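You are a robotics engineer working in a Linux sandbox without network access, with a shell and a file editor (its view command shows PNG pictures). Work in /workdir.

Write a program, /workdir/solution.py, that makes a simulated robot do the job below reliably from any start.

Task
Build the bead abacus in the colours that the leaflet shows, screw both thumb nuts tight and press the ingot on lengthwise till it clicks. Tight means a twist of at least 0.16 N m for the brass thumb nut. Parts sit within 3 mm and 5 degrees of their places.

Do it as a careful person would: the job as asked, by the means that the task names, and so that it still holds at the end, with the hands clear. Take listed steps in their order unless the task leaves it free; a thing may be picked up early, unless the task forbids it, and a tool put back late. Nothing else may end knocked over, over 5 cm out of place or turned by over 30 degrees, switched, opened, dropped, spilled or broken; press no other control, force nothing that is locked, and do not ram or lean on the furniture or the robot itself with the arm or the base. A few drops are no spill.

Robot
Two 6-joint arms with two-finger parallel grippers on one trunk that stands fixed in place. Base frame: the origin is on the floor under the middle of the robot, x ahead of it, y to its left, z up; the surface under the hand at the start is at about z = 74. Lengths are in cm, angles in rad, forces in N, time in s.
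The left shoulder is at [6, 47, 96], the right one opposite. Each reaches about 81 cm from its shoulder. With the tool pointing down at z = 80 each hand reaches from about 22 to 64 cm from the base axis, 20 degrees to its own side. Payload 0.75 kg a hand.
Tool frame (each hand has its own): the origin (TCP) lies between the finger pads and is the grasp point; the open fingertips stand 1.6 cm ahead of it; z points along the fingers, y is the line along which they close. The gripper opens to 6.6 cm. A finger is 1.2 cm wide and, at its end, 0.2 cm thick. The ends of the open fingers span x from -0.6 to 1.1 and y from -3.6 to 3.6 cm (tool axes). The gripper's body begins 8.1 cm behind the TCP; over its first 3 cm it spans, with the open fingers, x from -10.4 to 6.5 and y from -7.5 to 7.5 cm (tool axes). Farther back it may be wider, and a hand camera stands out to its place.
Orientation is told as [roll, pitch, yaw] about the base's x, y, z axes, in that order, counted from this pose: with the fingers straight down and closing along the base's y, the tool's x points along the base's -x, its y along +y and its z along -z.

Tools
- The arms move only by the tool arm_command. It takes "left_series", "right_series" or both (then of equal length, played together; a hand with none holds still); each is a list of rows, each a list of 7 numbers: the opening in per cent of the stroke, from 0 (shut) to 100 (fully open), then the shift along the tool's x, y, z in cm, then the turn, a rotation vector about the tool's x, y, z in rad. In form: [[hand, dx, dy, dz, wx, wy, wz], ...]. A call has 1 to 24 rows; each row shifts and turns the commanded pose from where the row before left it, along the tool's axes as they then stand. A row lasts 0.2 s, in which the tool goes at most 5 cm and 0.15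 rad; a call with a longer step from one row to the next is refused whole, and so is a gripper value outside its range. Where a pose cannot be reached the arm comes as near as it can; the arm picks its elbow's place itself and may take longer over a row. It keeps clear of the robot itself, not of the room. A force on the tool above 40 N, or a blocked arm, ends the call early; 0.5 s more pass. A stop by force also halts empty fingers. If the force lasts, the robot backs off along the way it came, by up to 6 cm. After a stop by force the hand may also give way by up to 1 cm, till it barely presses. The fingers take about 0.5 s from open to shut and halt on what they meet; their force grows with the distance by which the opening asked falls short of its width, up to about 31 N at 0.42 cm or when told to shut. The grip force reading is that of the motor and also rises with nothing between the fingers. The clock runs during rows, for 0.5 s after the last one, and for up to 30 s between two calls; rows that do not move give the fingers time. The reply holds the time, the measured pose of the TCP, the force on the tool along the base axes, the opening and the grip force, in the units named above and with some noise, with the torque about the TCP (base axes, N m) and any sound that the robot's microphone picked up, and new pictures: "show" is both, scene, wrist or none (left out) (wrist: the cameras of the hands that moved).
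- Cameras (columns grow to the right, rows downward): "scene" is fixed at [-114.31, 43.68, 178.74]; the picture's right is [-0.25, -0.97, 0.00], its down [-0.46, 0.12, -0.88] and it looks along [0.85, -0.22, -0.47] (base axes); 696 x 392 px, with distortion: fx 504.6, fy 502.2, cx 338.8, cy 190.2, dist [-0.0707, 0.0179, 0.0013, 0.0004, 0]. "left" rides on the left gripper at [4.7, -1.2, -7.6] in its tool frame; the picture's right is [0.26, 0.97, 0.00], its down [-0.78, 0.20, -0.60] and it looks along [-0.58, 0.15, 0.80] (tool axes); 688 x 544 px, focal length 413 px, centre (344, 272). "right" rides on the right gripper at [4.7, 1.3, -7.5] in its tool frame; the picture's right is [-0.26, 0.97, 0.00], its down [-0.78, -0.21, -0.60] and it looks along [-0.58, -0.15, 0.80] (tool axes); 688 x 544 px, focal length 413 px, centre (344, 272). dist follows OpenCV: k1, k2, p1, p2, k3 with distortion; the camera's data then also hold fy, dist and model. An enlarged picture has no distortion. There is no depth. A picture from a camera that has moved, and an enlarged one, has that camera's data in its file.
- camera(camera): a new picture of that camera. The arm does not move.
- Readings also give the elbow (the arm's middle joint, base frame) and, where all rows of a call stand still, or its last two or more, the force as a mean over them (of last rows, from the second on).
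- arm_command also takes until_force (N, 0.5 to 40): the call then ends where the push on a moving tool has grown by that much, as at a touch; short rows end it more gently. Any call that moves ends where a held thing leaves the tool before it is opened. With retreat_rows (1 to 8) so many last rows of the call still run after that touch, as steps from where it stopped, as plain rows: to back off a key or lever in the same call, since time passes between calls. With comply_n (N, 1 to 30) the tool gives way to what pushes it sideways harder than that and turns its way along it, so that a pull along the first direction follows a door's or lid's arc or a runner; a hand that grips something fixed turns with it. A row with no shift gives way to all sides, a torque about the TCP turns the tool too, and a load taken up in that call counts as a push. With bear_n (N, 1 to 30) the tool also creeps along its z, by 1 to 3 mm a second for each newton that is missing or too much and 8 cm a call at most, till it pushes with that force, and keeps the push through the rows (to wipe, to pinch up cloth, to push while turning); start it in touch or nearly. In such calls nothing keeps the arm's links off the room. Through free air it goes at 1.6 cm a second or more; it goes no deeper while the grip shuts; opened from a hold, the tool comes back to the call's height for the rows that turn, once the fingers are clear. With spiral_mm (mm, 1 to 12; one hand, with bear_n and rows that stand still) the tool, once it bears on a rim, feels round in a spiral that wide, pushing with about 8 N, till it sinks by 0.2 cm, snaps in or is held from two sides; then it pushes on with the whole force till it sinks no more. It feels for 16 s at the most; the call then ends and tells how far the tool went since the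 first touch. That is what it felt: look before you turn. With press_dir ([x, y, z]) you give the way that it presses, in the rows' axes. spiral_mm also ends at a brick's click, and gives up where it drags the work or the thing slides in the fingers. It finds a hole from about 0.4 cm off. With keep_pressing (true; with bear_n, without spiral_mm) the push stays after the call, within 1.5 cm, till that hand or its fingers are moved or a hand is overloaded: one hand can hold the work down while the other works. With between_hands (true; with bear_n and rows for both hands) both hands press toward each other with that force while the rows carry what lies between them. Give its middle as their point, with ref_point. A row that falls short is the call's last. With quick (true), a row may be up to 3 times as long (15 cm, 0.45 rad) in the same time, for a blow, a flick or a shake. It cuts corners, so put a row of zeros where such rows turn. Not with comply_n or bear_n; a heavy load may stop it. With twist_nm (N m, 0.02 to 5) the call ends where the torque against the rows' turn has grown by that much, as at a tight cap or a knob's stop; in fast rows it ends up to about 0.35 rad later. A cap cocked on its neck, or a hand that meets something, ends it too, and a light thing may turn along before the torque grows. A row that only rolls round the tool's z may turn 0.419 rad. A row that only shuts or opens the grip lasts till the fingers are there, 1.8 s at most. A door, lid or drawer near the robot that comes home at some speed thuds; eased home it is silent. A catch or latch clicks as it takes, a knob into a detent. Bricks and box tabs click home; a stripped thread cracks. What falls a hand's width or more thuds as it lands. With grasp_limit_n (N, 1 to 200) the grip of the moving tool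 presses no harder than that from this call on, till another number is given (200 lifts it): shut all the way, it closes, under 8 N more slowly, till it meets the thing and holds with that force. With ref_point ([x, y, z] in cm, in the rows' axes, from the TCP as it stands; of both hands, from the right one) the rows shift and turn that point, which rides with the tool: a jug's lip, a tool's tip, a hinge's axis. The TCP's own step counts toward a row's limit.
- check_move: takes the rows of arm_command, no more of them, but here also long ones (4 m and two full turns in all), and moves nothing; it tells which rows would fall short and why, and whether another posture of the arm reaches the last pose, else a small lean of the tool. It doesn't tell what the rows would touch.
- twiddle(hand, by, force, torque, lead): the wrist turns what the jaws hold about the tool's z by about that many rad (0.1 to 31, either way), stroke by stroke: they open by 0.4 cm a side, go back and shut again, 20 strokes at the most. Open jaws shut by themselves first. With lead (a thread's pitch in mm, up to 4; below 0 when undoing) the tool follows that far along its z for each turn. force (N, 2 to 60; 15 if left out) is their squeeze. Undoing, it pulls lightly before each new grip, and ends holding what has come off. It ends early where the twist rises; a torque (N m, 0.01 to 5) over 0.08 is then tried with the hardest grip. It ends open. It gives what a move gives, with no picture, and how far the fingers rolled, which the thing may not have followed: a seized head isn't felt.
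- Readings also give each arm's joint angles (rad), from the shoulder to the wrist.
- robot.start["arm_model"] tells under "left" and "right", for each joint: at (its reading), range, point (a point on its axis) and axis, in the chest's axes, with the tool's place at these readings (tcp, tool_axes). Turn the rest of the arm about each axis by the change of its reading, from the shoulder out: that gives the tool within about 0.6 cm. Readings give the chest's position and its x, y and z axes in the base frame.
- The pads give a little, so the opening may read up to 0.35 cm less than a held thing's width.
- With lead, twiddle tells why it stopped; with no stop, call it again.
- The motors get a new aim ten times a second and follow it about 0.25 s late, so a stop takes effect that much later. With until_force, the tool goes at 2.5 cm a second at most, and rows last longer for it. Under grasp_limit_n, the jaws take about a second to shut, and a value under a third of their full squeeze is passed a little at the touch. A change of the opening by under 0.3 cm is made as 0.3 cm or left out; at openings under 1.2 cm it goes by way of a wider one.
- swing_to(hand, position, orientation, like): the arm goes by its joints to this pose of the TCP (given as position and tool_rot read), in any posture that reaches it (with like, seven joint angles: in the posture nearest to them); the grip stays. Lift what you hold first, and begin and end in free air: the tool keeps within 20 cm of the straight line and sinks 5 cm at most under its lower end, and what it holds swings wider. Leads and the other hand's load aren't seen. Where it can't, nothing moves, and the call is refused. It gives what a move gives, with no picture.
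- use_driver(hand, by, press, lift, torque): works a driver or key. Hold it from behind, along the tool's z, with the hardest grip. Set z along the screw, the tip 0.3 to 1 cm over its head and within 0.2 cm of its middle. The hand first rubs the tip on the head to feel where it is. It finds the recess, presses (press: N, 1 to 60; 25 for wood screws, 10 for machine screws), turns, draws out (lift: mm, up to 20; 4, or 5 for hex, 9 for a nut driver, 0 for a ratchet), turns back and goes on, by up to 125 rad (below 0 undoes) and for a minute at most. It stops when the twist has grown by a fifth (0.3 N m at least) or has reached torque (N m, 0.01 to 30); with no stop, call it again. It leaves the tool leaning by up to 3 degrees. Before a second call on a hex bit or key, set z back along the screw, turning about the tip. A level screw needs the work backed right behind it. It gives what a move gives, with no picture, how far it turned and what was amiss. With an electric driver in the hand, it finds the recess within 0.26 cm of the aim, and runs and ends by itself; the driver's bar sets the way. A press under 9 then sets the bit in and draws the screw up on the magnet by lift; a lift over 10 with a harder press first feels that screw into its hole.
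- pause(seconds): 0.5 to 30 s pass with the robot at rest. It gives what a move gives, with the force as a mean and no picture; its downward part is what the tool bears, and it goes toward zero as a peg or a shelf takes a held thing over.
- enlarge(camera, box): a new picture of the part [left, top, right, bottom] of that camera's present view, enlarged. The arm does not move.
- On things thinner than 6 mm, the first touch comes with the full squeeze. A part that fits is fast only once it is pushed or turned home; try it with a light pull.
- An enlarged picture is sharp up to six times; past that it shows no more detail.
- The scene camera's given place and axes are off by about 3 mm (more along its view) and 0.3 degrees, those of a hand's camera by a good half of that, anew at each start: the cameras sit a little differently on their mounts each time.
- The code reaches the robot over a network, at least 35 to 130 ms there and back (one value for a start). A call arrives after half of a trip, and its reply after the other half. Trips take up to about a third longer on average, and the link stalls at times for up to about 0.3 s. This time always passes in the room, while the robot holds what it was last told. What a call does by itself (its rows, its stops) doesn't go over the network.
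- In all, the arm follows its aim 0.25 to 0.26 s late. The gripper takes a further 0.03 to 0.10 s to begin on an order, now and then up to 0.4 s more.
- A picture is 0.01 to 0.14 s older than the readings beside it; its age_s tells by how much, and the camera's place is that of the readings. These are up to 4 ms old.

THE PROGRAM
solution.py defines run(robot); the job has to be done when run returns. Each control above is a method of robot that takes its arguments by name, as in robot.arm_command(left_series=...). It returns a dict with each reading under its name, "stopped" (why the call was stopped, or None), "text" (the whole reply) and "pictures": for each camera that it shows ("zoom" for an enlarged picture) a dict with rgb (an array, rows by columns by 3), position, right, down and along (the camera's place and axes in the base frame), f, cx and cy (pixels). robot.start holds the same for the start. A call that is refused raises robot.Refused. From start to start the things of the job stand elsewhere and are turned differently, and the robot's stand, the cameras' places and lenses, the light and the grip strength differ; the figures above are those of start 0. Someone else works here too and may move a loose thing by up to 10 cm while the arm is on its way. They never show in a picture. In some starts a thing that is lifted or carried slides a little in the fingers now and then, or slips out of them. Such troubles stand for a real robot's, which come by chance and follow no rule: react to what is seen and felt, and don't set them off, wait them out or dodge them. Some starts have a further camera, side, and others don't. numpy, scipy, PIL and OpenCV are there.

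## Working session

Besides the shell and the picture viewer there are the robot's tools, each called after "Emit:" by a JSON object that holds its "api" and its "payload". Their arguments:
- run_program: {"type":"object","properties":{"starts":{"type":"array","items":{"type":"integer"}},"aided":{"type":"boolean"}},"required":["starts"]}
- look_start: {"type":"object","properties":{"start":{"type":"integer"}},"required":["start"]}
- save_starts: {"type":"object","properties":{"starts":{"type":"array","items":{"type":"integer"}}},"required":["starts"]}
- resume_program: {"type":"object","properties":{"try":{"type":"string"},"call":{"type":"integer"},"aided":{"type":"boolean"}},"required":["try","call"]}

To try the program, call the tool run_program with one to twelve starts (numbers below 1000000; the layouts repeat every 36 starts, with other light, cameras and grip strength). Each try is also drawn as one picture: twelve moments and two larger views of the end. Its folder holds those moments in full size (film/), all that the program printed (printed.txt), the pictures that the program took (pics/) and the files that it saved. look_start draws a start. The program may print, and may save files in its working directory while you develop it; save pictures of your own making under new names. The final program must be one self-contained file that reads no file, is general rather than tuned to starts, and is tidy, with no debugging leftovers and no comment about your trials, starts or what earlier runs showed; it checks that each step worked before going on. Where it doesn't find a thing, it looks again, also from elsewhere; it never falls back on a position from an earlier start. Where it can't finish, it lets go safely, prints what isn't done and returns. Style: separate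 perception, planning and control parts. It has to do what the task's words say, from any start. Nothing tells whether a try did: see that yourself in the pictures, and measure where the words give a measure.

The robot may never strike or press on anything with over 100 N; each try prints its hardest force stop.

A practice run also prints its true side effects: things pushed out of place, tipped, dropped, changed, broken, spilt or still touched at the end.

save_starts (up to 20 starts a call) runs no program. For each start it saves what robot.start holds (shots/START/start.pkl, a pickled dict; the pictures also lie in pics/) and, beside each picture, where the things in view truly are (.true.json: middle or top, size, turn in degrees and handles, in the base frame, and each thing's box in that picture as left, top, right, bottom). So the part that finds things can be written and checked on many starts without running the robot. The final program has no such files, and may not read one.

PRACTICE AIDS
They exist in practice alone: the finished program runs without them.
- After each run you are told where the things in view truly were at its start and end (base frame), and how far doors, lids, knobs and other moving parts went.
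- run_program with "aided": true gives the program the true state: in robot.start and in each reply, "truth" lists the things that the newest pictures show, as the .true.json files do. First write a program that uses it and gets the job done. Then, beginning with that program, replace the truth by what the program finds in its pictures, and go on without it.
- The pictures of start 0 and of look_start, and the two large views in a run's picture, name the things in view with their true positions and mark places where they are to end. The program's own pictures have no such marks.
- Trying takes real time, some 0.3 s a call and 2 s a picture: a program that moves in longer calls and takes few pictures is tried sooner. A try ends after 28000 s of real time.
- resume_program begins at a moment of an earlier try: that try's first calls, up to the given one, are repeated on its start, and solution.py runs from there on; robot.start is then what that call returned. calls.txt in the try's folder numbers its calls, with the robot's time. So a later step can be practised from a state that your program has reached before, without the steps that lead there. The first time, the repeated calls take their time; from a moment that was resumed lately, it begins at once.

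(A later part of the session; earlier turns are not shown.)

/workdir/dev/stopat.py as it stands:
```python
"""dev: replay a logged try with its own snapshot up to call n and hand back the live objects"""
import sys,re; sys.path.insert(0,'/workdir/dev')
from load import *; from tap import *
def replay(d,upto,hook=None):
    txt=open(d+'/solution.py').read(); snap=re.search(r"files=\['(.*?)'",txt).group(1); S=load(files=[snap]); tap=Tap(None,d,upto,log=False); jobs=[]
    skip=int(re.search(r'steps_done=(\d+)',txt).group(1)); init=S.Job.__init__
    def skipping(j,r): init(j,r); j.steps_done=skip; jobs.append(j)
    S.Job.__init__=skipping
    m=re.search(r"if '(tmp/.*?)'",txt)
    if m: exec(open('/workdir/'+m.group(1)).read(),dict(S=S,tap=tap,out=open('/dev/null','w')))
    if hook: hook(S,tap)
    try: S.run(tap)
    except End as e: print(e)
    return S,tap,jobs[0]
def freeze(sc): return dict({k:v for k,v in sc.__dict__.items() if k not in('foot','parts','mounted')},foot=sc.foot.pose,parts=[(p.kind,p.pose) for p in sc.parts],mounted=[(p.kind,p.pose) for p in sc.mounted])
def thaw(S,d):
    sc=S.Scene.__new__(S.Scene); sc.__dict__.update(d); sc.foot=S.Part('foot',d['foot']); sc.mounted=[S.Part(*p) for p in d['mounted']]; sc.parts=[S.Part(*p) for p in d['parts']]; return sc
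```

```bash
cd /workdir && ls src dev tmp | head -150 && wc -l src/*.py
```

```text
dev:
__pycache__
bench.py
build.py
data11.py
data15.py
ed.py
fake.py
kin0.py
kin1.py
load.py
replay.py
rig0.py
rig2.py
stopat.py
stub.py
tap.py
tracer.py
vis0.py
watch.sh

src:
a_head.py
b_geometry.py
c_shapes.py
d_view.py
e_finding.py
f_scene.py
f_seen_close.py
g_planning.py
h_arm.py
i_hand.py
j_job.py

tmp:
007_right.png
__pycache__
a.txt
a1.py
a2.py
a3.py
a4.py
a5.py
a6.py
a7.py
a8.py
a9.py
b.txt
b1.py
b2.py
c1.py
c2.py
c3.py
c4.py
cal.pkl
cal15.pkl
col1.py
d1.py
d2.py
d3.py
dry
e1.py
f7.png
f7.py
isl.npy
l7.png
l7.py
l8.py
l9.py
lay.py
leaf_cases.pkl
m.png
m1.png
m2.png
m39.png
m71.png
med.pkl
mont.py
n1.py
n2.py
noway.pkl
o.png
o1.txt
o2.txt
obs15.pkl
p.png
p1.txt
p2.txt
p3.py
patch1.py
phys1.py
phys2.py
plan1.py
pull.pkl
r1.py
r2.py
rep.log
sc15.pkl
sheet.npy
t1.py
t2.py
t3.py
t4.py
v.png
v1.py
v10.py
v11.py
v12.py
v2.py
v3.py
v4.py
v5.py
v6.py
v7.py
v8.py
v9.py
w1.py
w2.py
w3.py
w4.py
watch.txt
y1.py
y2.py
z_right.png
   20 src/a_head.py
  128 src/b_geometry.py
  119 src/c_shapes.py
  178 src/d_view.py
  177 src/e_finding.py
  157 src/f_scene.py
   84 src/f_seen_close.py
  495 src/g_planning.py
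  226 src/h_arm.py
  342 src/i_hand.py
  200 src/j_job.py
 2126 total
```

```bash
cd /workdir && cat src/a_head.py src/b_geometry.py src/g_planning.py
```

```text
"""Builds the bead abacus with two soft arms and their hand cameras.

Lengths are in cm, angles in rad, forces in N. The file has five parts: geometry,
the kit's shapes, perception, planning, control; the job itself comes last.
"""
from collections import Counter
from contextlib import contextmanager, suppress
from dataclasses import dataclass, field
from functools import cached_property
from itertools import islice, product

import cv2
import numpy as np
from numpy.linalg import inv, norm
from scipy import ndimage
from scipy.optimize import least_squares
from scipy.spatial import ConvexHull
from scipy.spatial.transform import Rotation

rad = np.radians
# ---------------------------------------------------------------- geometry

DOWN = np.diag([-1.0, 1.0, -1.0])       # tool axes with the fingers straight down
UP = np.array([0.0, 0.0, 1.0])


def rotation(vector):
    return cv2.Rodrigues(np.asarray(vector, float))[0]


def rotation_vector(matrix):
    return Rotation.from_matrix(matrix).as_rotvec()


def about(axis, angle):
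    """Rotations about the x, y or z axis (0, 1, 2); takes an array of angles too."""
    angle = np.asarray(angle, float)
    i, j = (axis + 1) % 3, (axis + 2) % 3
    R = np.zeros(angle.shape + (3, 3))
    R[..., axis, axis] = 1
    R[..., i, i] = R[..., j, j] = np.cos(angle)
    R[..., j, i] = np.sin(angle)
    R[..., i, j] = -np.sin(angle)
    return R


def pose(position=(0, 0, 0), R=np.eye(3)):
    position, R = np.asarray(position, float), np.asarray(R, float)
    T = np.zeros(np.broadcast_shapes(position.shape[:-1], R.shape[:-2]) + (4, 4))
    T[..., :3, :3], T[..., :3, 3], T[..., 3, 3] = R, position, 1
    return T


def upright(x, y, z, yaw=0.0):
    return pose([x, y, z], about(2, yaw))


def shifted(T, shift):
    return pose(T[..., :3, 3] + shift, T[..., :3, :3])


def apply(T, points):
    return np.asarray(points, float) @ np.swapaxes(T[..., :3, :3], -1, -2) + (
        T[:3, 3] if T.ndim == 2 else T[..., None, :3, 3])


def yaw_of(T):
    return np.arctan2(T[1, 0], T[0, 0])


def lean_of(T):
    """Angle between a frame's z axis and the vertical, whichever way up."""
    return np.arccos(min(abs(T[2, 2]), 1.0))


def wrap(angle, period=2 * np.pi):
    return (angle + period / 2) % period - period / 2


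def grid(*axes):
    return np.stack(np.meshgrid(*axes, indexing="ij"), -1).reshape(-1, len(axes))


def outline_gap(xy, T, size, corner=0.0):
    """Distance of points outside (positive) or inside a rectangle with rounded corners."""
    local = np.abs((xy - T[:2, 3]) @ T[:2, :2]) - np.divide(size[:2], 2) + corner
    return norm(np.maximum(local, 0), axis=-1) + np.minimum(local.max(-1), 0) - corner


def tool_axes(heading, tilt=0.0, roll=0.0):
    """Fingers down, their tips swung out towards `heading` by `tilt`, then rolled."""
    return about(2, heading) @ about(1, -np.asarray(tilt)) @ DOWN @ about(2, roll)


class Kinematics:
    """Closed-form model of one arm: waist, shoulder, elbow and a three-joint wrist."""
    UPPER = np.array([5.955, 0.0, 30.0])
    FOREARM = 30.0
    HAND = 19.975
    JOINTS = [0, 1, 3, 4, 5, 6]         # the readings hold one unused entry
    MARGIN = np.array([0.15, 0.05, 0.15, 0.15, 0.15, 0.15])

    def __init__(self, start, side):
        model = start["arm_model"][side]
        self.shoulder = np.add(start["chest position"], model["point"][1])
        mirror = np.sign(model["axis"][0][2])
        self.signs = np.array([mirror, 1, 1, mirror, 1, mirror])
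        self.low, self.high = np.array(model["range"])[self.JOINTS].T

    def links(self, q):
        """Elbow position, wrist position and tool pose."""
        a = np.moveaxis(q * self.signs, -1, 0)
        R = about(2, a[0]) @ about(1, a[1])
        elbow = self.shoulder + R @ self.UPPER
        R = R @ about(1, a[2])
        wrist = elbow + R[..., 2] * self.FOREARM
        R = R @ about(2, a[3]) @ about(1, a[4]) @ about(2, a[5])
        return elbow, wrist, pose(wrist + R[..., 2] * self.HAND, R)

    def forward(self, q):
        return self.links(q)[2]

    def inverse(self, T):
        """Joint angles with the elbow up and the wrist bent down; NaN out of reach."""
        d = T[..., :3, 3] - self.HAND * T[..., :3, 2] - self.shoulder
        span, upper, fore = np.linalg.norm(d, axis=-1), np.linalg.norm(self.UPPER), self.FOREARM
        with np.errstate(invalid="ignore"):
            line = np.arccos(d[..., 2] / span)
            first = line - np.arccos((upper**2 + span**2 - fore**2) / (2 * upper * span))
            second = line + np.arccos((fore**2 + span**2 - upper**2) / (2 * fore * span))
        waist = np.arctan2(d[..., 1], d[..., 0])
        lift = first - np.arctan2(self.UPPER[0], self.UPPER[2])
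        M = np.swapaxes(about(2, waist) @ about(1, second), -1, -2) @ T[..., :3, :3]
        return self.signs * np.stack([
            waist, lift, second - lift, np.arctan2(M[..., 1, 2], M[..., 0, 2]),
            np.arccos(np.clip(M[..., 2, 2], -1, 1)), np.arctan2(M[..., 2, 1], -M[..., 2, 0])], -1)

    def jacobian(self, q, point=(0, 0, 0)):
        """Shift of a point of the tool (cm) and turn of the tool (rad) per rad of each joint."""
        step = 1e-5
        T, moved = self.forward(q), self.forward(q + step * np.eye(6))
        shift = (moved - T)[:, :3] @ np.append(point, 1)
        return np.hstack([shift, rotation_vector(moved[:, :3, :3] @ T[:3, :3].T)]).T / step

    def comfortable(self, q):
        """Well inside the joint ranges, with the elbow and the wrist not stretched out."""
        inside = ((q > self.low + self.MARGIN) & (q < self.high - self.MARGIN)).all(-1)
        return inside & (q[..., 2] > 0.55) & (q[..., 4] > 0.2) & (np.abs(q[..., 3]) < 1.3)
# ---------------------------------------------------------------- planning: room to move


def hand_balls(sign, opening):
    """Balls (x, y, z, radius) that enclose a hand with a little to spare, in its tool frame."""
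    balls = [(x, y, -9.3, 2.2) for x in (-1.9, 1.9) for y in np.linspace(-6.1, 6.1, 6)]
    balls += [(5.3, -1.3 * sign, -8.4, 2.2), (4.0, 0, -11.5, 2.6)]
    balls += [(x, 0, -12.6, 3.5) for x in (-9, -6, -3)] + [(0, 0, z, 4.2) for z in (-13.5, -17, -20)]
    for z in (1.3, 0.6, -0.3, -1.4, -2.8, -4.4, -6.2):
        half_width, half_thick = 0.7 + 0.28 * (1.6 - z), 0.12 + 0.17 * (1.6 - z)
        balls += [(i * (half_width - half_thick), j * (opening / 2 + half_thick), z, half_thick + 0.15)
                  for i in (-1, 0, 1) for j in (-1, 1)]
    return np.array(balls)


def part_balls(kind, held):
    """The same for a part with the pose `held` in the tool frame."""
    length, width, height = SIZE[kind]
    radius = min(width / 2, 1.5)
    centres = grid(*(np.linspace(radius - size / 2, size / 2 - radius, int(size / 2))
                     for size in (length, width)), [height / 2])
    if kind == "foot":
        centres = np.vstack([centres, grid(RODS + POSTS, [0], [5, 8, 11, 14, 16.5])])
    return np.insert(apply(held, centres), 3, radius, axis=1)


def forearm_points(elbow, wrist):
    return wrist[..., None, :] + np.linspace(0.15, 0.75, 4)[:, None] * (elbow - wrist)[..., None, :]


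def swept_rings(model, q):
    """The room, with some to spare, of an arm whose upright hand turns: (centre, reach, radius)."""
    elbow, wrist, tool = model.links(q)
    rings = {(z, round(np.hypot(x, y), 1), radius) for x, y, z, radius in hand_balls(1, 4.0)}
    return ([(tool[:3, 3] - z * UP, reach, radius + 1.5) for z, reach, radius in rings]
            + [(point, 0.0, 5.5) for point in forearm_points(elbow, wrist)])


class Room:
    """What an arm has to keep clear of: upright prisms, rings, the leaflet and strange things."""
    OWN_BODY = [(upright(0, 0, 0), (34.6, 130, 83.5), 0.0),
                (upright(6, 47, 0), (17, 17, 100), 8.5), (upright(6, -47, 0), (17, 17, 100), 8.5)]

    def __init__(self, scene, without=None, foot=None, girth=0.0, rings=()):
        """`foot` puts the foot elsewhere; a `girth` boxes in all that is to be built on it."""
        self.scene, self.rings = scene, rings
        self.foot = foot = scene.foot.pose if foot is None else foot
        parts = [part for part in scene.parts if part is not without]
        self.prisms = list(self.OWN_BODY)
        if without is not scene.foot:
            parts += [Part("foot", foot)] + [Part(p.kind, foot @ p.pose) for p in scene.mounted]
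            pins = [(x, 0.3, top) for x, top in PIN_TOP.items()]
            pins += [(x, *step) for x in POSTS for step in ((1.05, BEAM_SEAT), (0.62, RAIL_SEAT))]
            self.prisms += [(foot @ upright(x, 0, 0), (2 * radius, 2 * radius, top), radius)
                            for x, radius, top in pins]
        if girth:
            self.prisms.append((foot, (2 * POSTS[1] + girth + 1, girth, PIN_TOP[0]), 0.0))
        self.prisms += [(part.pose, SIZE[part.kind], corner_of(part.kind)) for part in parts]

    def clearance(self, model, q, balls, over_table=False):
        """The least gap, up to 3 cm, that the hand and forearm leave at each row of angles."""
        elbow, wrist, tool = model.links(q)
        points = np.concatenate([apply(tool, balls[:, :3]), forearm_points(elbow, wrist)], 1)
        radii = np.append(balls[:, 3], [4.0] * 4)
        gap = (apply(inv(self.scene.leaflet), points) @ LEAFLET.planes[:, :3].T
               + LEAFLET.planes[:, 3]).max(-1) - 0.7
        height = points[..., 2] - self.scene.table
        cells = Plan.cell(points[..., :2])
        for top, distance in self.scene.to_clutter.items():
            gap = np.minimum(gap, np.hypot(distance[cells], np.maximum(height - top, 0)))
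        if over_table:
            gap = np.minimum(gap, height)
        for centre, reach, radius in self.rings:
            aside = np.maximum(norm(points[..., :2] - centre[:2], axis=-1) - reach, 0)
            gap = np.minimum(gap, np.hypot(aside, points[..., 2] - centre[2]) - radius)
        for T, size, corner in self.prisms:
            above = points[..., 2] - T[2, 3] - size[2]
            near = above < radii + 3
            aside = outline_gap(points[near][:, :2], T, size, corner)
            gap[near] = np.minimum(gap[near], np.hypot(np.maximum(aside, 0), np.maximum(above[near], 0)))
        return np.minimum((gap - radii).min(1), 3.0)

    def strain(self, model, tools, balls, want=1.2):
        """A cost for each series of tool poses: endless if one is out of reach or collides.

        A series that begins where something has gone wrong before costs more.
        """
        q = model.inverse(tools)
        cost = np.full(tools.shape[:-3], np.inf)
        usable = model.comfortable(q).all(-1)
        if usable.any():
            q = q[usable]
            gap = self.clearance(model, q.reshape(-1, 6), balls).reshape(q.shape[:2]).min(1)
            awkward = ((q[..., 3] / 0.8) ** 2 + (q[..., 5] / 2.6) ** 4
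                       + 10 * np.maximum(0.95 - q[..., 2], 0) ** 2
                       + 5 * np.maximum(0.7 - q[..., 4], 0) ** 2).max(1)
            cost[usable] = np.where(gap > 0, awkward + 4 * np.maximum(1 - gap / want, 0) ** 2, np.inf)
        for miss in self.scene.misses:
            off = inv(miss) @ tools[..., 0, :, :]
            cost += 4 * ((norm(off[..., :3, 3], axis=-1) < 2) & (off[..., 0, 0] > 0.8))
        return cost

    def route(self, model, start, goal, balls):
        """The shortest clear way by a few via points, as joint angles; None if there is none."""
        def drawn_back(q, heights, pulls):
            T = model.forward(q)
            inward = np.append((model.shoulder - T[:3, 3])[:2], 0)
            shifts = [UP * (z - T[2, 3]) + inward / norm(inward) * pull
                      for z, pull in product(heights, pulls) if z > T[2, 3] + 1]
            found = model.inverse(shifted(T, np.reshape(shifts, (-1, 3))))
            return [[via] for via in found if model.comfortable(via) and abs(via[5] - q[5]) < 1]

        def raised(q):
            """The shoulder alone lifts the hand, which leans it but is never out of reach."""
            return [[q - lift * np.eye(6)[1]] for lift in (0.15, 0.3, 0.45, 0.6)]

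        def length(way):
            return sum(np.abs((b - a) * [50, 50, 35, 25, 25, 15]).max() + 4 for a, b in zip(way, way[1:]))

        def is_clear(a, b):
            key = a.tobytes() + b.tobytes()
            if key not in known:
                q = np.linspace(a, b, int(length([a, b]) / 1.5))
                places = model.forward(q)[:, :3, 3]
                allowed = [gap - 0.3 + 0.15 * norm(places - end, axis=1) for gap, end in ends]
                need = np.minimum(np.minimum(*allowed), 2.0)
                known[key] = (self.clearance(model, q, balls, True) >= need).all()
            return known[key]

        both = np.array([start, goal])
        ends = list(zip(self.clearance(model, both, balls, True), model.forward(both)[:, :3, 3]))
        heights, known = self.scene.table + np.array([8, 14, 21, 25, 30]), {}
        first, last = ([[]] + drawn_back(q, heights, (0, 5, 12)) for q in both)
        middle = [[]] + drawn_back((start + goal) / 2, heights[2:], (0, 10, 20))
        for vias in ((first, middle, last), (raised(start), middle, last + raised(goal))):
            for way in sorted(([start, *a, *b, *c, goal] for a, b, c in product(*vias)), key=length):
                if all(is_clear(a, b) for a, b in zip(way, way[1:])):
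                    return way[1:]
        return None


# ---------------------------------------------------------------- planning: grasps and moves

TURNS = rad(np.arange(0, 360, 15))
LOOK_BACK = 6.0                 # how far the hand stands back from a part to look at it
LIFT = 4.0                      # how far a part is lifted straight up
GIRTH, SAFE_GIRTH = 3.0, 4.2    # the abacus's thickness, and that with room for a misplaced foot
STROKE = (-2.8, 2.6)            # the wrist's roll at the start and the end of a stroke on a nut


def steps_for(rows):
    """The building steps, each a list of slots: parts with their poses in the foot's frame."""
    heights = [FOOT_SIZE[2] + 1.6 * level for level in range(4)] + [BEAM_SEAT + SIZE["beam"][2]]
    *lower, upper = ([Part(colour, upright(x, 0, z)) for colour, x in zip(row, RODS)]
                     for row, z in zip(rows, heights))
    return [*lower, [Part("beam", upright(0, 0, BEAM_SEAT))], upper,
            [Part("rail", upright(0, 0, RAIL_SEAT))],
            [Part("nut", upright(x, 0, RAIL_TOP)) for x in POSTS],
            [Part("ingot", upright(0, 0, RAIL_TOP))]]


def grip_width(kind):
    return 0.56 if kind == "foot" else SIZE[kind][1] - 0.1


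def opening_for(kind):
    """How far the fingers open to go round a part."""
    return grip_width(kind) + (1.5 if kind in ROUND else 1.9)


def grasps(kind, tilts, offsets=(0,), skews=(0,)):
    """Ways to hold a part: its poses in the tool frame as it lies and once gripped, and costs."""
    height, tips = {"nut": (0.9, 0.45), "ingot": (1.5, 0.75), "foot": (15.6, 14.5)}.get(kind, (0.9, 0.3))
    tilt, offset, skew = grid(rad(tilts), offsets, rad(skews)).T
< truncated lines 323-368 >
...ch hold the best turn: its tool pose and its cost."""
    best = cost.argmin(1)
    return tools[np.arange(len(best)), best], cost.min(1)


def picks(arm, part, held, room):
    """For each hold the tool pose in which to pick a part up or set it down, and its cost."""
    tools = tool_poses(part.kind, part.pose, held)
    way = [backed_off(tools, d) for d in (0, 1.5, 3.5, LOOK_BACK)] + [shifted(tools, LIFT * UP)]
    balls = hand_balls(arm.sign, opening_for(part.kind))
    return cheapest(tools, room.strain(arm.model, np.stack(way, -3), balls))


def fittings(arm, slot, held, room):
    """For each hold the tool pose with the part's underside at its pin's tip, and its cost.

    For a nut the camera should see the abacus from the side, and the wrist have room to turn.
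    """
    tools = tool_poses(slot.kind, room.foot @ upright(slot.pose[0, 3], 0, tip_of(slot)), held)
    way = [shifted(tools, UP * dz) for dz in (0, 3.5, release_height(slot) - tip_of(slot))]
    balls = hand_balls(arm.sign, grip_width(slot.kind) + 0.8)
    cost = room.strain(arm.model, np.stack(way, -3), balls, want=0.7)
    if slot.kind == "nut":
        rolled = np.nan_to_num(arm.model.inverse(tools)[..., 5] * arm.model.signs[5])
        cost += 8 * (tools[..., :3, 0] @ room.foot[:3, 0]) ** 2 + 10 * np.maximum(rolled - 0.8, 0) ** 2
    return cheapest(tools, cost)


def steadying(arm, room):
    """The tool pose in which to hold the rail's end, clear of the other hand's rings, and its cost."""
    held = grasps("rail", (-40, -33, -26, -19, 19, 26, 33, 40), (-8.5, 8.5))[0]
    tools, cost = picks(arm, Part("rail", room.foot @ upright(0, 0, RAIL_SEAT)), held, room)
    return tools[cost.argmin()], cost.min()


@dataclass
class Task:
    """Pick a part with this tool pose, then fit it in `slot`, or let go at `drop` to have it at `goal`."""
    cost: float
    arm: object
    part: Part
    tool: np.ndarray
    slot: Part = None
    drop: np.ndarray = None
    goal: np.ndarray = None


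def cheapest_task(tasks):
    return min((task for task in tasks if task.cost < np.inf), key=lambda task: task.cost, default=None)


class Planner:
    """Decides which arm takes which part next, and where it puts it."""

    def __init__(self, arms, scene, slots):
        self.arms, self.scene = arms, scene
        self.slots = [slot for slot in slots if slot not in scene.mounted]

    def fittings(self, arm, slot, foot):
        """An arm's tool poses and costs for a slot; for a nut, the other has to steady the abacus."""
        held, _, cost = holds(slot.kind, for_fitting=True)
        tools, end = fittings(arm, slot, held, Room(self.scene, foot=foot))
        if slot.kind == "nut" and end[0] < np.inf:
            rings = swept_rings(arm.model, arm.model.inverse(shifted(tools[0], -0.5 * UP)))
            end += steadying(arm.partner, Room(self.scene, foot=foot, rings=rings))[1]
        return tools, cost + end

    def plan_fitting(self, slots, parts, foot, busy=None, girth=0.0):
        """The easiest way to put one of the parts straight into one of the slots."""
        tasks = []
        for arm, kind in product(self.arms, dict.fromkeys(part.kind for part in parts)):
            held = holds(kind, for_fitting=True)[0]
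            ends = [(slot, self.fittings(arm, slot, foot)[1]) for slot in slots if slot.kind == kind]
            for part in (part for part in parts if ends and part.kind == kind):
                tools, start = picks(arm, part, held, Room(self.scene, part, foot, girth))
                for slot, end in ends:
                    total = start + end + 2.0 * (arm is not busy)
                    tasks.append(Task(total.min(), arm, part, tools[total.argmin()], slot))
        return cheapest_task(tasks)

    def plan_regrip(self, slot, seen):
        """How to grip a part that stands on its pin with the pose `seen`, but isn't fastened."""
        part, tasks = Part(slot.kind, self.scene.foot.pose @ seen), []
        for arm in self.arms:
            (tool,), (cost,) = self.fittings(arm, slot, self.scene.foot.pose)
            tasks.append(Task(cost, arm, part, shifted(tool, UP * (seen[2, 3] - tip_of(slot))), slot))
        return cheapest_task(tasks)

    def plan_carry(self, part, goals, is_useful=lambda goal: True):
        """A way to carry a part to one of the first goals that are any use."""
        lying, gripped, cost = holds(part.kind, for_fitting=False)
        room = Room(self.scene, without=part)
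        starts = {arm: picks(arm, part, lying, Room(self.scene) if part.kind == "foot" else room)
                  for arm in self.arms}
        tasks = []
        for goal in goals:
            for arm, (tools, start) in starts.items():
                usable = np.flatnonzero(start < np.inf)
                if len(usable) and norm(goal[:2, 3] - arm.model.shoulder[:2]) < 74:
                    drops, end = picks(arm, Part(part.kind, goal), gripped[usable], room)
                    total = (cost + start)[usable] + end
                    best = total.argmin()
                    if total[best] < np.inf and is_useful(goal):
                        tasks.append(Task(total[best], arm, part, tools[usable[best]],
                                          drop=drops[best], goal=goal))
            if len(tasks) >= 8:
                break
        return cheapest_task(tasks)

    def fitters(self, slot, foot):
        """The arms that can fill a slot with the foot at this pose, each with its cost per hold."""
        costs = {arm: self.fittings(arm, slot, foot)[1] for arm in self.arms}
        return {arm: cost for arm, cost in costs.items() if cost.min() < np.inf}

    def spots(self, part, arms, foot, away_from=()):
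        """Free poses on the table within easy reach of one of the arms, nearest first."""
        scene = self.scene
        yaws = [0.0] if part.kind in ROUND else TURNS[:12:2]
        x, y, yaw = grid(np.arange(24, 56, 2.0), np.arange(-50, 51, 2.0), yaws).T
        poses = pose(np.stack([x, y, np.full_like(x, scene.table)], 1), about(2, yaw))
        points = apply(poses, np.insert(Part(part.kind, np.eye(4)).outline, 2, 0, axis=1))
        xy = points[..., :2]
        reach = np.min([norm(poses[:, :2, 3] - arm.model.shoulder[:2], axis=1) for arm in arms], 0)
        gaps = [other.gap(xy) - 2.0 for other in scene.parts if other is not part]
        gaps += [other.gap(xy) - 6.0 for other in away_from]
        if part is not scene.foot:
            gaps += [Part("foot", T).gap(xy) - 4.0 for T in (foot, scene.foot.pose)]
        gaps += [distance[Plan.cell(xy)] - 3.0 for distance in (scene.to_edge, *scene.to_clutter.values())]
        gaps += [-apply(inv(scene.leaflet), points)[..., 1] - 5.0]
        way = norm(poses[:, :2, 3] - part.xy, axis=1)
        free = (np.min(gaps, (0, 2)) > 0) & (reach > 27) & (reach < 57) & (way > 2)
        return poses[free][(way + 0.8 * np.abs(reach - 42))[free].argsort()][:300]

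    def plan_nearer(self, part, slots, foot, away_from=()):
        """A carry after which the part can go straight into one of the slots."""
        ends = {}
        for slot in (slot for slot in slots if slot.kind == part.kind):
            for arm, cost in self.fitters(slot, foot).items():
                ends[arm] = np.minimum(cost, ends.get(arm, np.inf))
        if not ends:
            return None
        held, room = holds(part.kind, for_fitting=True)[0], Room(self.scene, part, foot, SAFE_GIRTH + 0.6)

        def is_useful(goal):
            return any((picks(arm, Part(part.kind, goal), held, room)[1] + cost).min() < cost.min() + 4
                       for arm, cost in ends.items())

        return self.plan_carry(part, self.spots(part, ends, foot, away_from), is_useful)

    def plan_supply(self, slots, busy):
        """Fit a part if one lies right; else bring one to where it does, or make room round one."""
        foot, parts = self.scene.foot.pose, self.scene.parts
        wanted = [part for part in parts if any(part.kind == slot.kind for slot in slots)]
        task = self.plan_fitting(slots, wanted, foot, busy)
        for part in wanted:
            task = task or self.plan_nearer(part, slots, foot)
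        for part, other in product(wanted, parts):
            if other is not part and other.gap(part.outline).min() < 4:
                task = task or self.plan_nearer(other, self.slots, foot, away_from=[part])
        return task

    def serves(self, site):
        """Whether with the foot there either arm can fill each slot, and one at least those on top."""
        kinds = {(slot.kind not in COLOURS and slot.kind, slot.pose[0, 3]): slot for slot in self.slots}
        return all(len(self.fitters(slot, site)) > (slot.kind not in FASTENED) for slot in kinds.values())

    def in_the_way(self, site):
        """The parts that lie on a site, or so near that the foot would box them in."""
        gaps = {part: Part("foot", site).gap(part.outline).min() for part in self.scene.parts}
        margin, girth = (-np.inf, GIRTH) if site is self.scene.foot.pose else (1.5, SAFE_GIRTH)
        return [part for part in sorted(gaps, key=gaps.get) if gaps[part] < margin
                or gaps[part] < 10 and not self.plan_fitting(self.slots, [part], site, girth=girth)]

    def sites(self):
        """Poses for the foot between the arms, first those where little has to be cleared away."""
        scene = self.scene

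        def cost(site):
            foot = Part("foot", site)
            crowd = sum(np.clip(1.3 - foot.gap(part.outline).min() / 5, 0, 1) for part in scene.parts)
            return crowd + ((site[0, 3] - 29) / 3) ** 2 + (site[1, 3] / 2.5) ** 2

        def is_free(site):
            cells = Plan.cell(Part("foot", site).outline)
            return min(scene.to_edge[cells].min() - 2, scene.to_clutter[3.0][cells].min() - 1) > 0

        sites = [upright(x, y, scene.table, yaw)
                 for x, y, yaw in grid(np.arange(27, 39), [-2, 0, 2], rad([80, 90, 100]))]
        return filter(self.serves, [scene.foot.pose, *sorted(filter(is_free, sites), key=cost)])

    def plan_siting(self):
        """The next carry on the way to having the foot at a good site; None if there is none to do."""
        foot, stuck = self.scene.foot, []
        for site in islice(self.sites(), 10):
            blocking = self.in_the_way(site)
            if not blocking and site is foot.pose:
                return None
            tasks = ((self.plan_nearer(part, self.slots, site) for part in blocking) if blocking
                     else [self.plan_carry(foot, [site])])
            if task := next(filter(None, tasks), None):
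                return task
            stuck = stuck or [Part("foot", site), *blocking]
        return self.plan_carry(foot, self.spots(foot, self.arms, foot.pose, stuck))

    def next_task(self, step, busy):
        """What to do next for the slots of this step; None if nothing can be done."""
        slots = [slot for slot in step if slot in self.slots]
        if self.scene.mounted:
            return self.plan_supply(slots, busy) or self.plan_siting()
        return self.plan_siting() or self.plan_supply(slots, busy)


# ---------------------------------------------------------------- planning: where to look from

ROUND_OF_VIEWS = [(29, 16, 106, -8, -19, 6), (33, 38, 108, 19, -25, 34), (55, 30, 113, 106, -40, 15),
                  (51, 45, 104, -75, -25, 25), (37, 39, 111, -105, -27, 1), (24, 36, 108, -72, -22, 0)]
PARKED = (30, 45, 104, -30, 0, 0)


def station(arm, x, y, z, heading, tilt, roll):
    """A tool pose of the left arm, given in cm and degrees, or its mirror image for the right."""
    return pose([x, arm.sign * y, z], tool_axes(*rad([arm.sign * heading, tilt, arm.sign * roll])))


def round_of_views(arm, count):
    """Poses that show the table on this arm's side; each further round looks from elsewhere."""
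    change = [(0, 0, 0, 0, 0, 0), (1, -5, 1, 12, 4, -15), (-1, 3, 1, -12, 2, 20)][count % 3]
    tools = np.array([station(arm, *np.add(place, change)) for place in ROUND_OF_VIEWS])
    return tools[arm.model.comfortable(arm.model.inverse(tools))]


def shown(arm, tools, marks, in_hand):
    """For each tool pose, which marks are in the picture and not behind the shapes in the hand."""
    local = apply(inv(tools), marks).reshape(-1, 3)
    lens = Camera(arm.first_picture, arm.mount)
    visible = lens.inside(lens.project(local), 15) & ~lens.hidden(local, in_hand, margin=0.3)
    return visible.reshape(len(tools), -1)


def plan_look(arms, scene, marks, facings, distances, bodies, tried):
    """An arm and its pose to see marks from about one of the directions, past the given bodies.

    It keeps away from the camera places that have been `tried`.
    """
    R = tool_axes(*grid(TURNS, rad(np.arange(-30, 61, 15)), rad([-45, 0, 45])).T)
    options = []
    for (rank, arm), distance in product(enumerate(arms), distances):
        sight = [-1.5, 0, 12] - arm.mount[:3, 3]
        sight = R @ sight / norm(sight)
        eyes = marks.mean(0) - distance * sight
        tools = pose(eyes - R @ arm.mount[:3, 3], R)
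        visible = shown(arm, tools, marks, [(finger_shape(FULL_OPENING), np.eye(4))])
        cost = (Room(scene).strain(arm.model, tools[:, None], hand_balls(arm.sign, FULL_OPENING), want=3)
                + (np.arccos((-sight @ np.transpose(facings)).max(1) * 0.999) / 0.5) ** 2 + 1.5 * rank
                + sum(6 * np.exp(-(norm(eyes - eye, axis=1) / 12) ** 2) for eye in tried)
                + np.where(tools[:, 2, 3] < scene.table + 12, np.inf, 0))
        for k in (cost - 10 * visible.mean(1)).argsort()[:20]:
            clear = ~Camera(arm.first_picture, tools[k] @ arm.mount).hidden(marks, bodies)
            options.append((cost[k] - 10 * (visible[k] & clear).mean(), arm, tools[k]))
    cost, arm, tool = min(options, key=lambda option: option[0])
    return (arm, tool) if cost < np.inf else None


def plan_sighting(arm, scene, slot, tool, held, tried):
    """A pose above the pins, turned like `tool`, in which they show past the held part."""
    shifts = grid([-4, -2, 0, 2], [-5, -3.5, -2, 0, 2, 3.5, 5], [2.0, 3.5, 5.0, 7.0])
    level = about(2, yaw_of(tool))
    tools = shifted(tool, shifts @ level.T + UP * (max(PIN_TOP.values()) - tip_of(slot)))
    marks = np.array([[x, 0, top - depth] for depth in (0, 2, 6) for x, top in PIN_TOP.items()])
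    worth = np.repeat([2.0, 0.7, 0.7], len(PIN_TOP)) * (1 + 2 * (marks[:, 0] == slot.pose[0, 3]))
    marks = apply(scene.foot.pose, marks)
    in_hand = [(finger_shape(grip_width(slot.kind)), np.eye(4)), (SHAPES[slot.kind], held)]
    cost = (Room(scene).strain(arm.model, tools[:, None], hand_balls(arm.sign, grip_width(slot.kind)))
            + 0.5 * norm(shifts, axis=1) - shown(arm, tools, marks, in_hand) @ worth
            + sum(4 * np.exp(-(norm(tools[:, :3, 3] - T[:3, 3], axis=1) / 2) ** 2) for T in tried))
    return tools[cost.argmin()] if cost.min() < np.inf else None
```

```bash
cd /workdir && cat src/h_arm.py && cat tmp/r2.py
```

```text
# ---------------------------------------------------------------- control: one arm


class Setback(Exception):
    """A step did not go as it should; it may be tried again after a fresh look."""


class Lost(Setback):
    """A part has slipped out of the fingers."""


class Resisted(Setback):
    """A turn has ended at the twist that was asked for."""


class Arm:
    """Drives one arm by its joints, allowing for their offsets, sag and friction."""
    PLAY = np.array([0.0055, 0.0113, 0.0072, 0.003, 0.001, 0.0055])     # half the friction band
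    LEARNING = np.array([0.4, 0.6, 0.4, 0.3, 0.3, 0.3])
    STIFFNESS = np.array([130.0, 260.0, 230.0, 60.0, 80.0, 15.0])       # N m per rad
    SAG = 1e-4 * np.array([[0, 6.7, 0, 0, 0, 0], [0, 2.7, 3.2, 0, 0, 0], [0, 1.3, 1.7, 0, 3.0, 0]])
    ROW_SHIFT, ROW_TURN = 4.4, 0.135

    def __init__(self, robot, side):
        self.robot, self.side, self.partner = robot, side, None
        self.sign = 1 if side == "left" else -1
        self.model = Kinematics(robot.start, side)
        self.reply = robot.start
        self.offsets = np.zeros(6)          # true joint angles minus their readings
        self.bias = np.zeros(6)             # how far they trail beyond sag and friction
        self.command = self._command_for(self.q)
        self.opening = FULL_OPENING
        self.first_picture = robot.start["pictures"][side]
        self.told_mount = inv(self.told_pose) @ camera_frame(self.first_picture)
        self.mount = self.told_mount        # the camera in the tool frame
        self.sounds = ""

    # readings

    @property
    def told_pose(self):
        R = Rotation.from_euler("xyz", self.reply[self.side + "_tool_rot"]).as_matrix()
        return pose(self.reply[self.side + "_position"], R @ DOWN)

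    @property
    def reading(self):
        listed = np.array(self.reply[self.side + "_joint angles"])[Kinematics.JOINTS]
        return self._joints_at(self.told_pose, listed)

    def _joints_at(self, T, about_these):
        exact = self.model.inverse(T)
        return exact if np.all(np.abs(exact - about_these) < 0.05) else about_these

    @property
    def q(self):
        return self.reading + self.offsets

    @property
    def pose(self):
        return self.model.forward(self.q)

    @property
    def width(self):
        return self.reply[self.side + "_gripper_width"]

    @property
    def push(self):
        """How hard the tool is pushed upward."""
        return self.reply.get(self.side + "_mean force", self.reply[self.side + "_wrist_force"])[2]

    def snapshot(self):
        """A picture from this hand with the joint readings that belong to it."""
        picture = self.robot.camera(camera=self.side)["pictures"][self.side]
        return picture, self._joints_at(camera_frame(picture) @ inv(self.told_mount), self.reading)

    def view_of(self, picture, readings):
        tool = self.model.forward(readings + self.offsets)
        return View(picture, tool @ self.mount, [(finger_shape(self.width), tool)])

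    def view(self):
        return self.view_of(*self.snapshot())

    # commands

    def _call(self, name, **arguments):
        try:
            self.reply = getattr(self.robot, name)(**arguments)
        except self.robot.Refused as refusal:
            raise Setback(f"a move of the {self.side} arm was refused: {refusal}") from None
        self.sounds += "".join(line for line in self.reply["text"].splitlines()
                               if line.startswith("heard"))
        stop = self.reply["stopped"]
        if stop:
            self.command = self._command_for(self.q)
            if "left the tool" in stop:
                raise Lost(f"a part slipped out of the {self.side} hand")
            raise (Resisted if "torque grew" in stop else Setback)(f"the {self.side} arm was {stop}")

    def _send(self, steps, **options):
        """Plays rows of [shift, turn]."""
        percent = float(np.clip(100 * self.opening / FULL_OPENING, 0, 100))
        rows = [[percent, *map(float, step)] for step in steps]
        for first in range(0, len(rows), 24):
            self._call("arm_command", **{self.side + "_series": rows[first:first + 24]}, **options)

    def _steps(self, start, end, speed):
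        """Rows that take the commanded joints evenly from start to end, easing in and out."""
        def between(shares):
            T = self.model.forward(start + np.outer(shares, end - start))
            step = inv(T[:-1]) @ T[1:]
            return np.hstack([step[:, :3, 3], rotation_vector(step[:, :3, :3])])

        probe = between(np.linspace(0, 1, 17))
        rows = 16 / speed * max(norm(probe[:, :3], axis=1).max() / self.ROW_SHIFT,
                                norm(probe[:, 3:], axis=1).max() / self.ROW_TURN)
        sizes = [1.0] if rows < 0.4 else [0.5, *[1.0] * int(np.ceil(max(rows - 1.3, 0))), 0.55, 0.25]
        return list(between(np.append(0, np.cumsum(sizes)) / np.sum(sizes)))

    def _drive(self, commands, speed, rest=1):
        steps = []
        for command in commands:
            steps += self._steps(self.command, command, speed)
            self.command = command
        self._send(steps + [np.zeros(6)] * rest)

    def _command_for(self, q, way=0):
        """The command that brings the joints to q when they come from the given directions."""
        elbow, wrist, tool = self.model.links(q)
        outward = about(2, q[0] * self.model.signs[0])[:, 0]
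        levers = np.diff([self.model.shoulder, elbow, wrist, tool[:3, 3]], axis=0) @ outward
        return q - self.offsets - levers @ self.SAG + self.bias + self.PLAY * way

    def follow(self, path, speed=1.0, free=True):
        """Goes through joint angles in turn. In free air it learns how far the arm trails."""
        previous, command, commands = self.q, self.command, []
        for q in path:
            way = np.sign(q - previous) * (np.abs(q - previous) > 0.0015)
            command = np.where(way != 0, self._command_for(q, way), command)
            commands.append(command)
            before, previous = previous, q
        self._drive(commands, speed)
        if free:
            moved = (self.q - before) * way > 0.001
            self.bias = self.bias + np.where(moved, self.LEARNING * np.clip(q - self.q, -0.015, 0.015),
                                             0.002 * way)

    def joints_for(self, tool):
        q = self.model.inverse(tool)
        if not np.all((q - self.offsets > self.model.low) & (q - self.offsets < self.model.high)):
            raise Setback(f"a pose is out of the {self.side} arm's reach")
        return q

    def move(self, tool, speed=0.5, free=True):
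        """A short, nearly straight move."""
        self.follow([self.joints_for(tool)], speed, free)

    def swing(self, tool):
        """A move by the robot's own planner, which also puts the command beyond doubt."""
        command = self._command_for(self.joints_for(tool))
        T = self.model.forward(command)
        self._call("swing_to", hand=self.side, position=T[:3, 3].tolist(),
                   orientation=Rotation.from_matrix(T[:3, :3] @ DOWN).as_euler("xyz").tolist(),
                   like=np.insert(command, 2, 0.0).tolist())
        self.command = command

    def aim(self, goal, point, tolerance, sinking=False):
        """Sets a point of the tool over its place in the goal pose, and the tool's yaw as well.

        Only the wrist moves, whose joints stick least. With `sinking` it allows for the
        sideways drift of `sink`. Returns how far off the point stays.
        """
        for tries_left in range(8, -1, -1):
            J = self.model.jacobian(self.q, point)
            miss = apply(goal, point) - apply(self.pose, point)
            miss = miss[:2] - sinking * J[:2, 1] / J[2, 1] * miss[2]
            turn = rotation_vector(goal[:3, :3] @ self.pose[:3, :3].T)[2]
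            off = np.hypot(norm(miss), tolerance[0] / tolerance[1] * turn)
            if off < tolerance[0] or not tries_left:
                return off
            step = np.clip(np.linalg.solve(J[[0, 1, 5], 3:], [*miss, turn]), -0.1, 0.1)
            self.follow([self.q + np.append([0, 0, 0], step)])

    def sink(self, depth, point=(0, 0, 0)):
        """Lowers a point of the tool by the shoulder alone, so that no other joint can stray.

        Returns by how much it fell short.
        """
        step, goal = -depth / self.model.jacobian(self.q, point)[2, 1], self.pose[2, 3] - depth
        self.follow([self.q + step * np.eye(6)[1]], speed=0.15, free=False)
        return self.pose[2, 3] - goal

    def press(self, force, over):
        """Presses down by `force` more, and steers the TCP back over the given place."""
        J = self.model.jacobian(self.q)
        steer = np.linalg.solve(J, [*(over - self.pose[:2, 3]), 0, 0, 0, 0])
        self._drive([self.command - force * J[2] / 100 / self.STIFFNESS + 0.7 * steer], 0.15, rest=2)

    def relax(self):
        """Stops pushing and twisting: the command goes to where the arm is."""
        resting = self._command_for(self.q)
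        strained = np.abs(self.command - resting) > self.PLAY + 0.006
        if strained.any():
            self._drive([np.where(strained, resting, self.command)], 0.3, rest=0)

    def roll(self, angle, per_row, **options):
        """Turns the tool about its z axis."""
        rows = int(abs(angle) / per_row) + 1
        self.command = self.command + np.eye(6)[5] * self.model.signs * angle
        self._send([[0, 0, 0, 0, 0, angle / rows]] * rows + [np.zeros(6)], **options)

    def twist_up(self, angle, torque):
        """Turns slowly, by `angle` at the most. Returns whether the twist rose to `torque`."""
        try:
            self.roll(angle, per_row=0.05, twist_nm=torque)
        except Resisted:
            return True
        return False

    @property
    def rolled(self):
        """How far the wrist is turned about the tool's z axis from the middle of its range."""
        return self.reading[5] * self.model.signs[5]

    def grip(self, opening):
        self.opening = opening
        self._send([np.zeros(6)] * 2)
import sys; sys.path.insert(0,'/workdir/dev')
from stopat import *; S=load(globals())
start=fill(read('runs/023_start3')[0][2])
for d,side,a,b,balls in pickle.load(open('tmp/noway.pkl','rb')):
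    sc=thaw(S,d); m=Kinematics(start,side); room=Room(sc)
    print('from',m.forward(a)[:3,3],a,'to',m.forward(b)[:3,3],b,'gaps',room.clearance(m,np.array([a,b]),balls,True),'foot',sc.foot.xy,np.degrees(yaw_of(sc.foot.pose)))
    T=m.forward(a); hs=np.arange(0,26,2.); q=m.inverse(shifted(T,hs[:,None]*UP)); print(room.clearance(m,q,balls,True),m.comfortable(q))
    print(room.route(m,a,b,balls))
```

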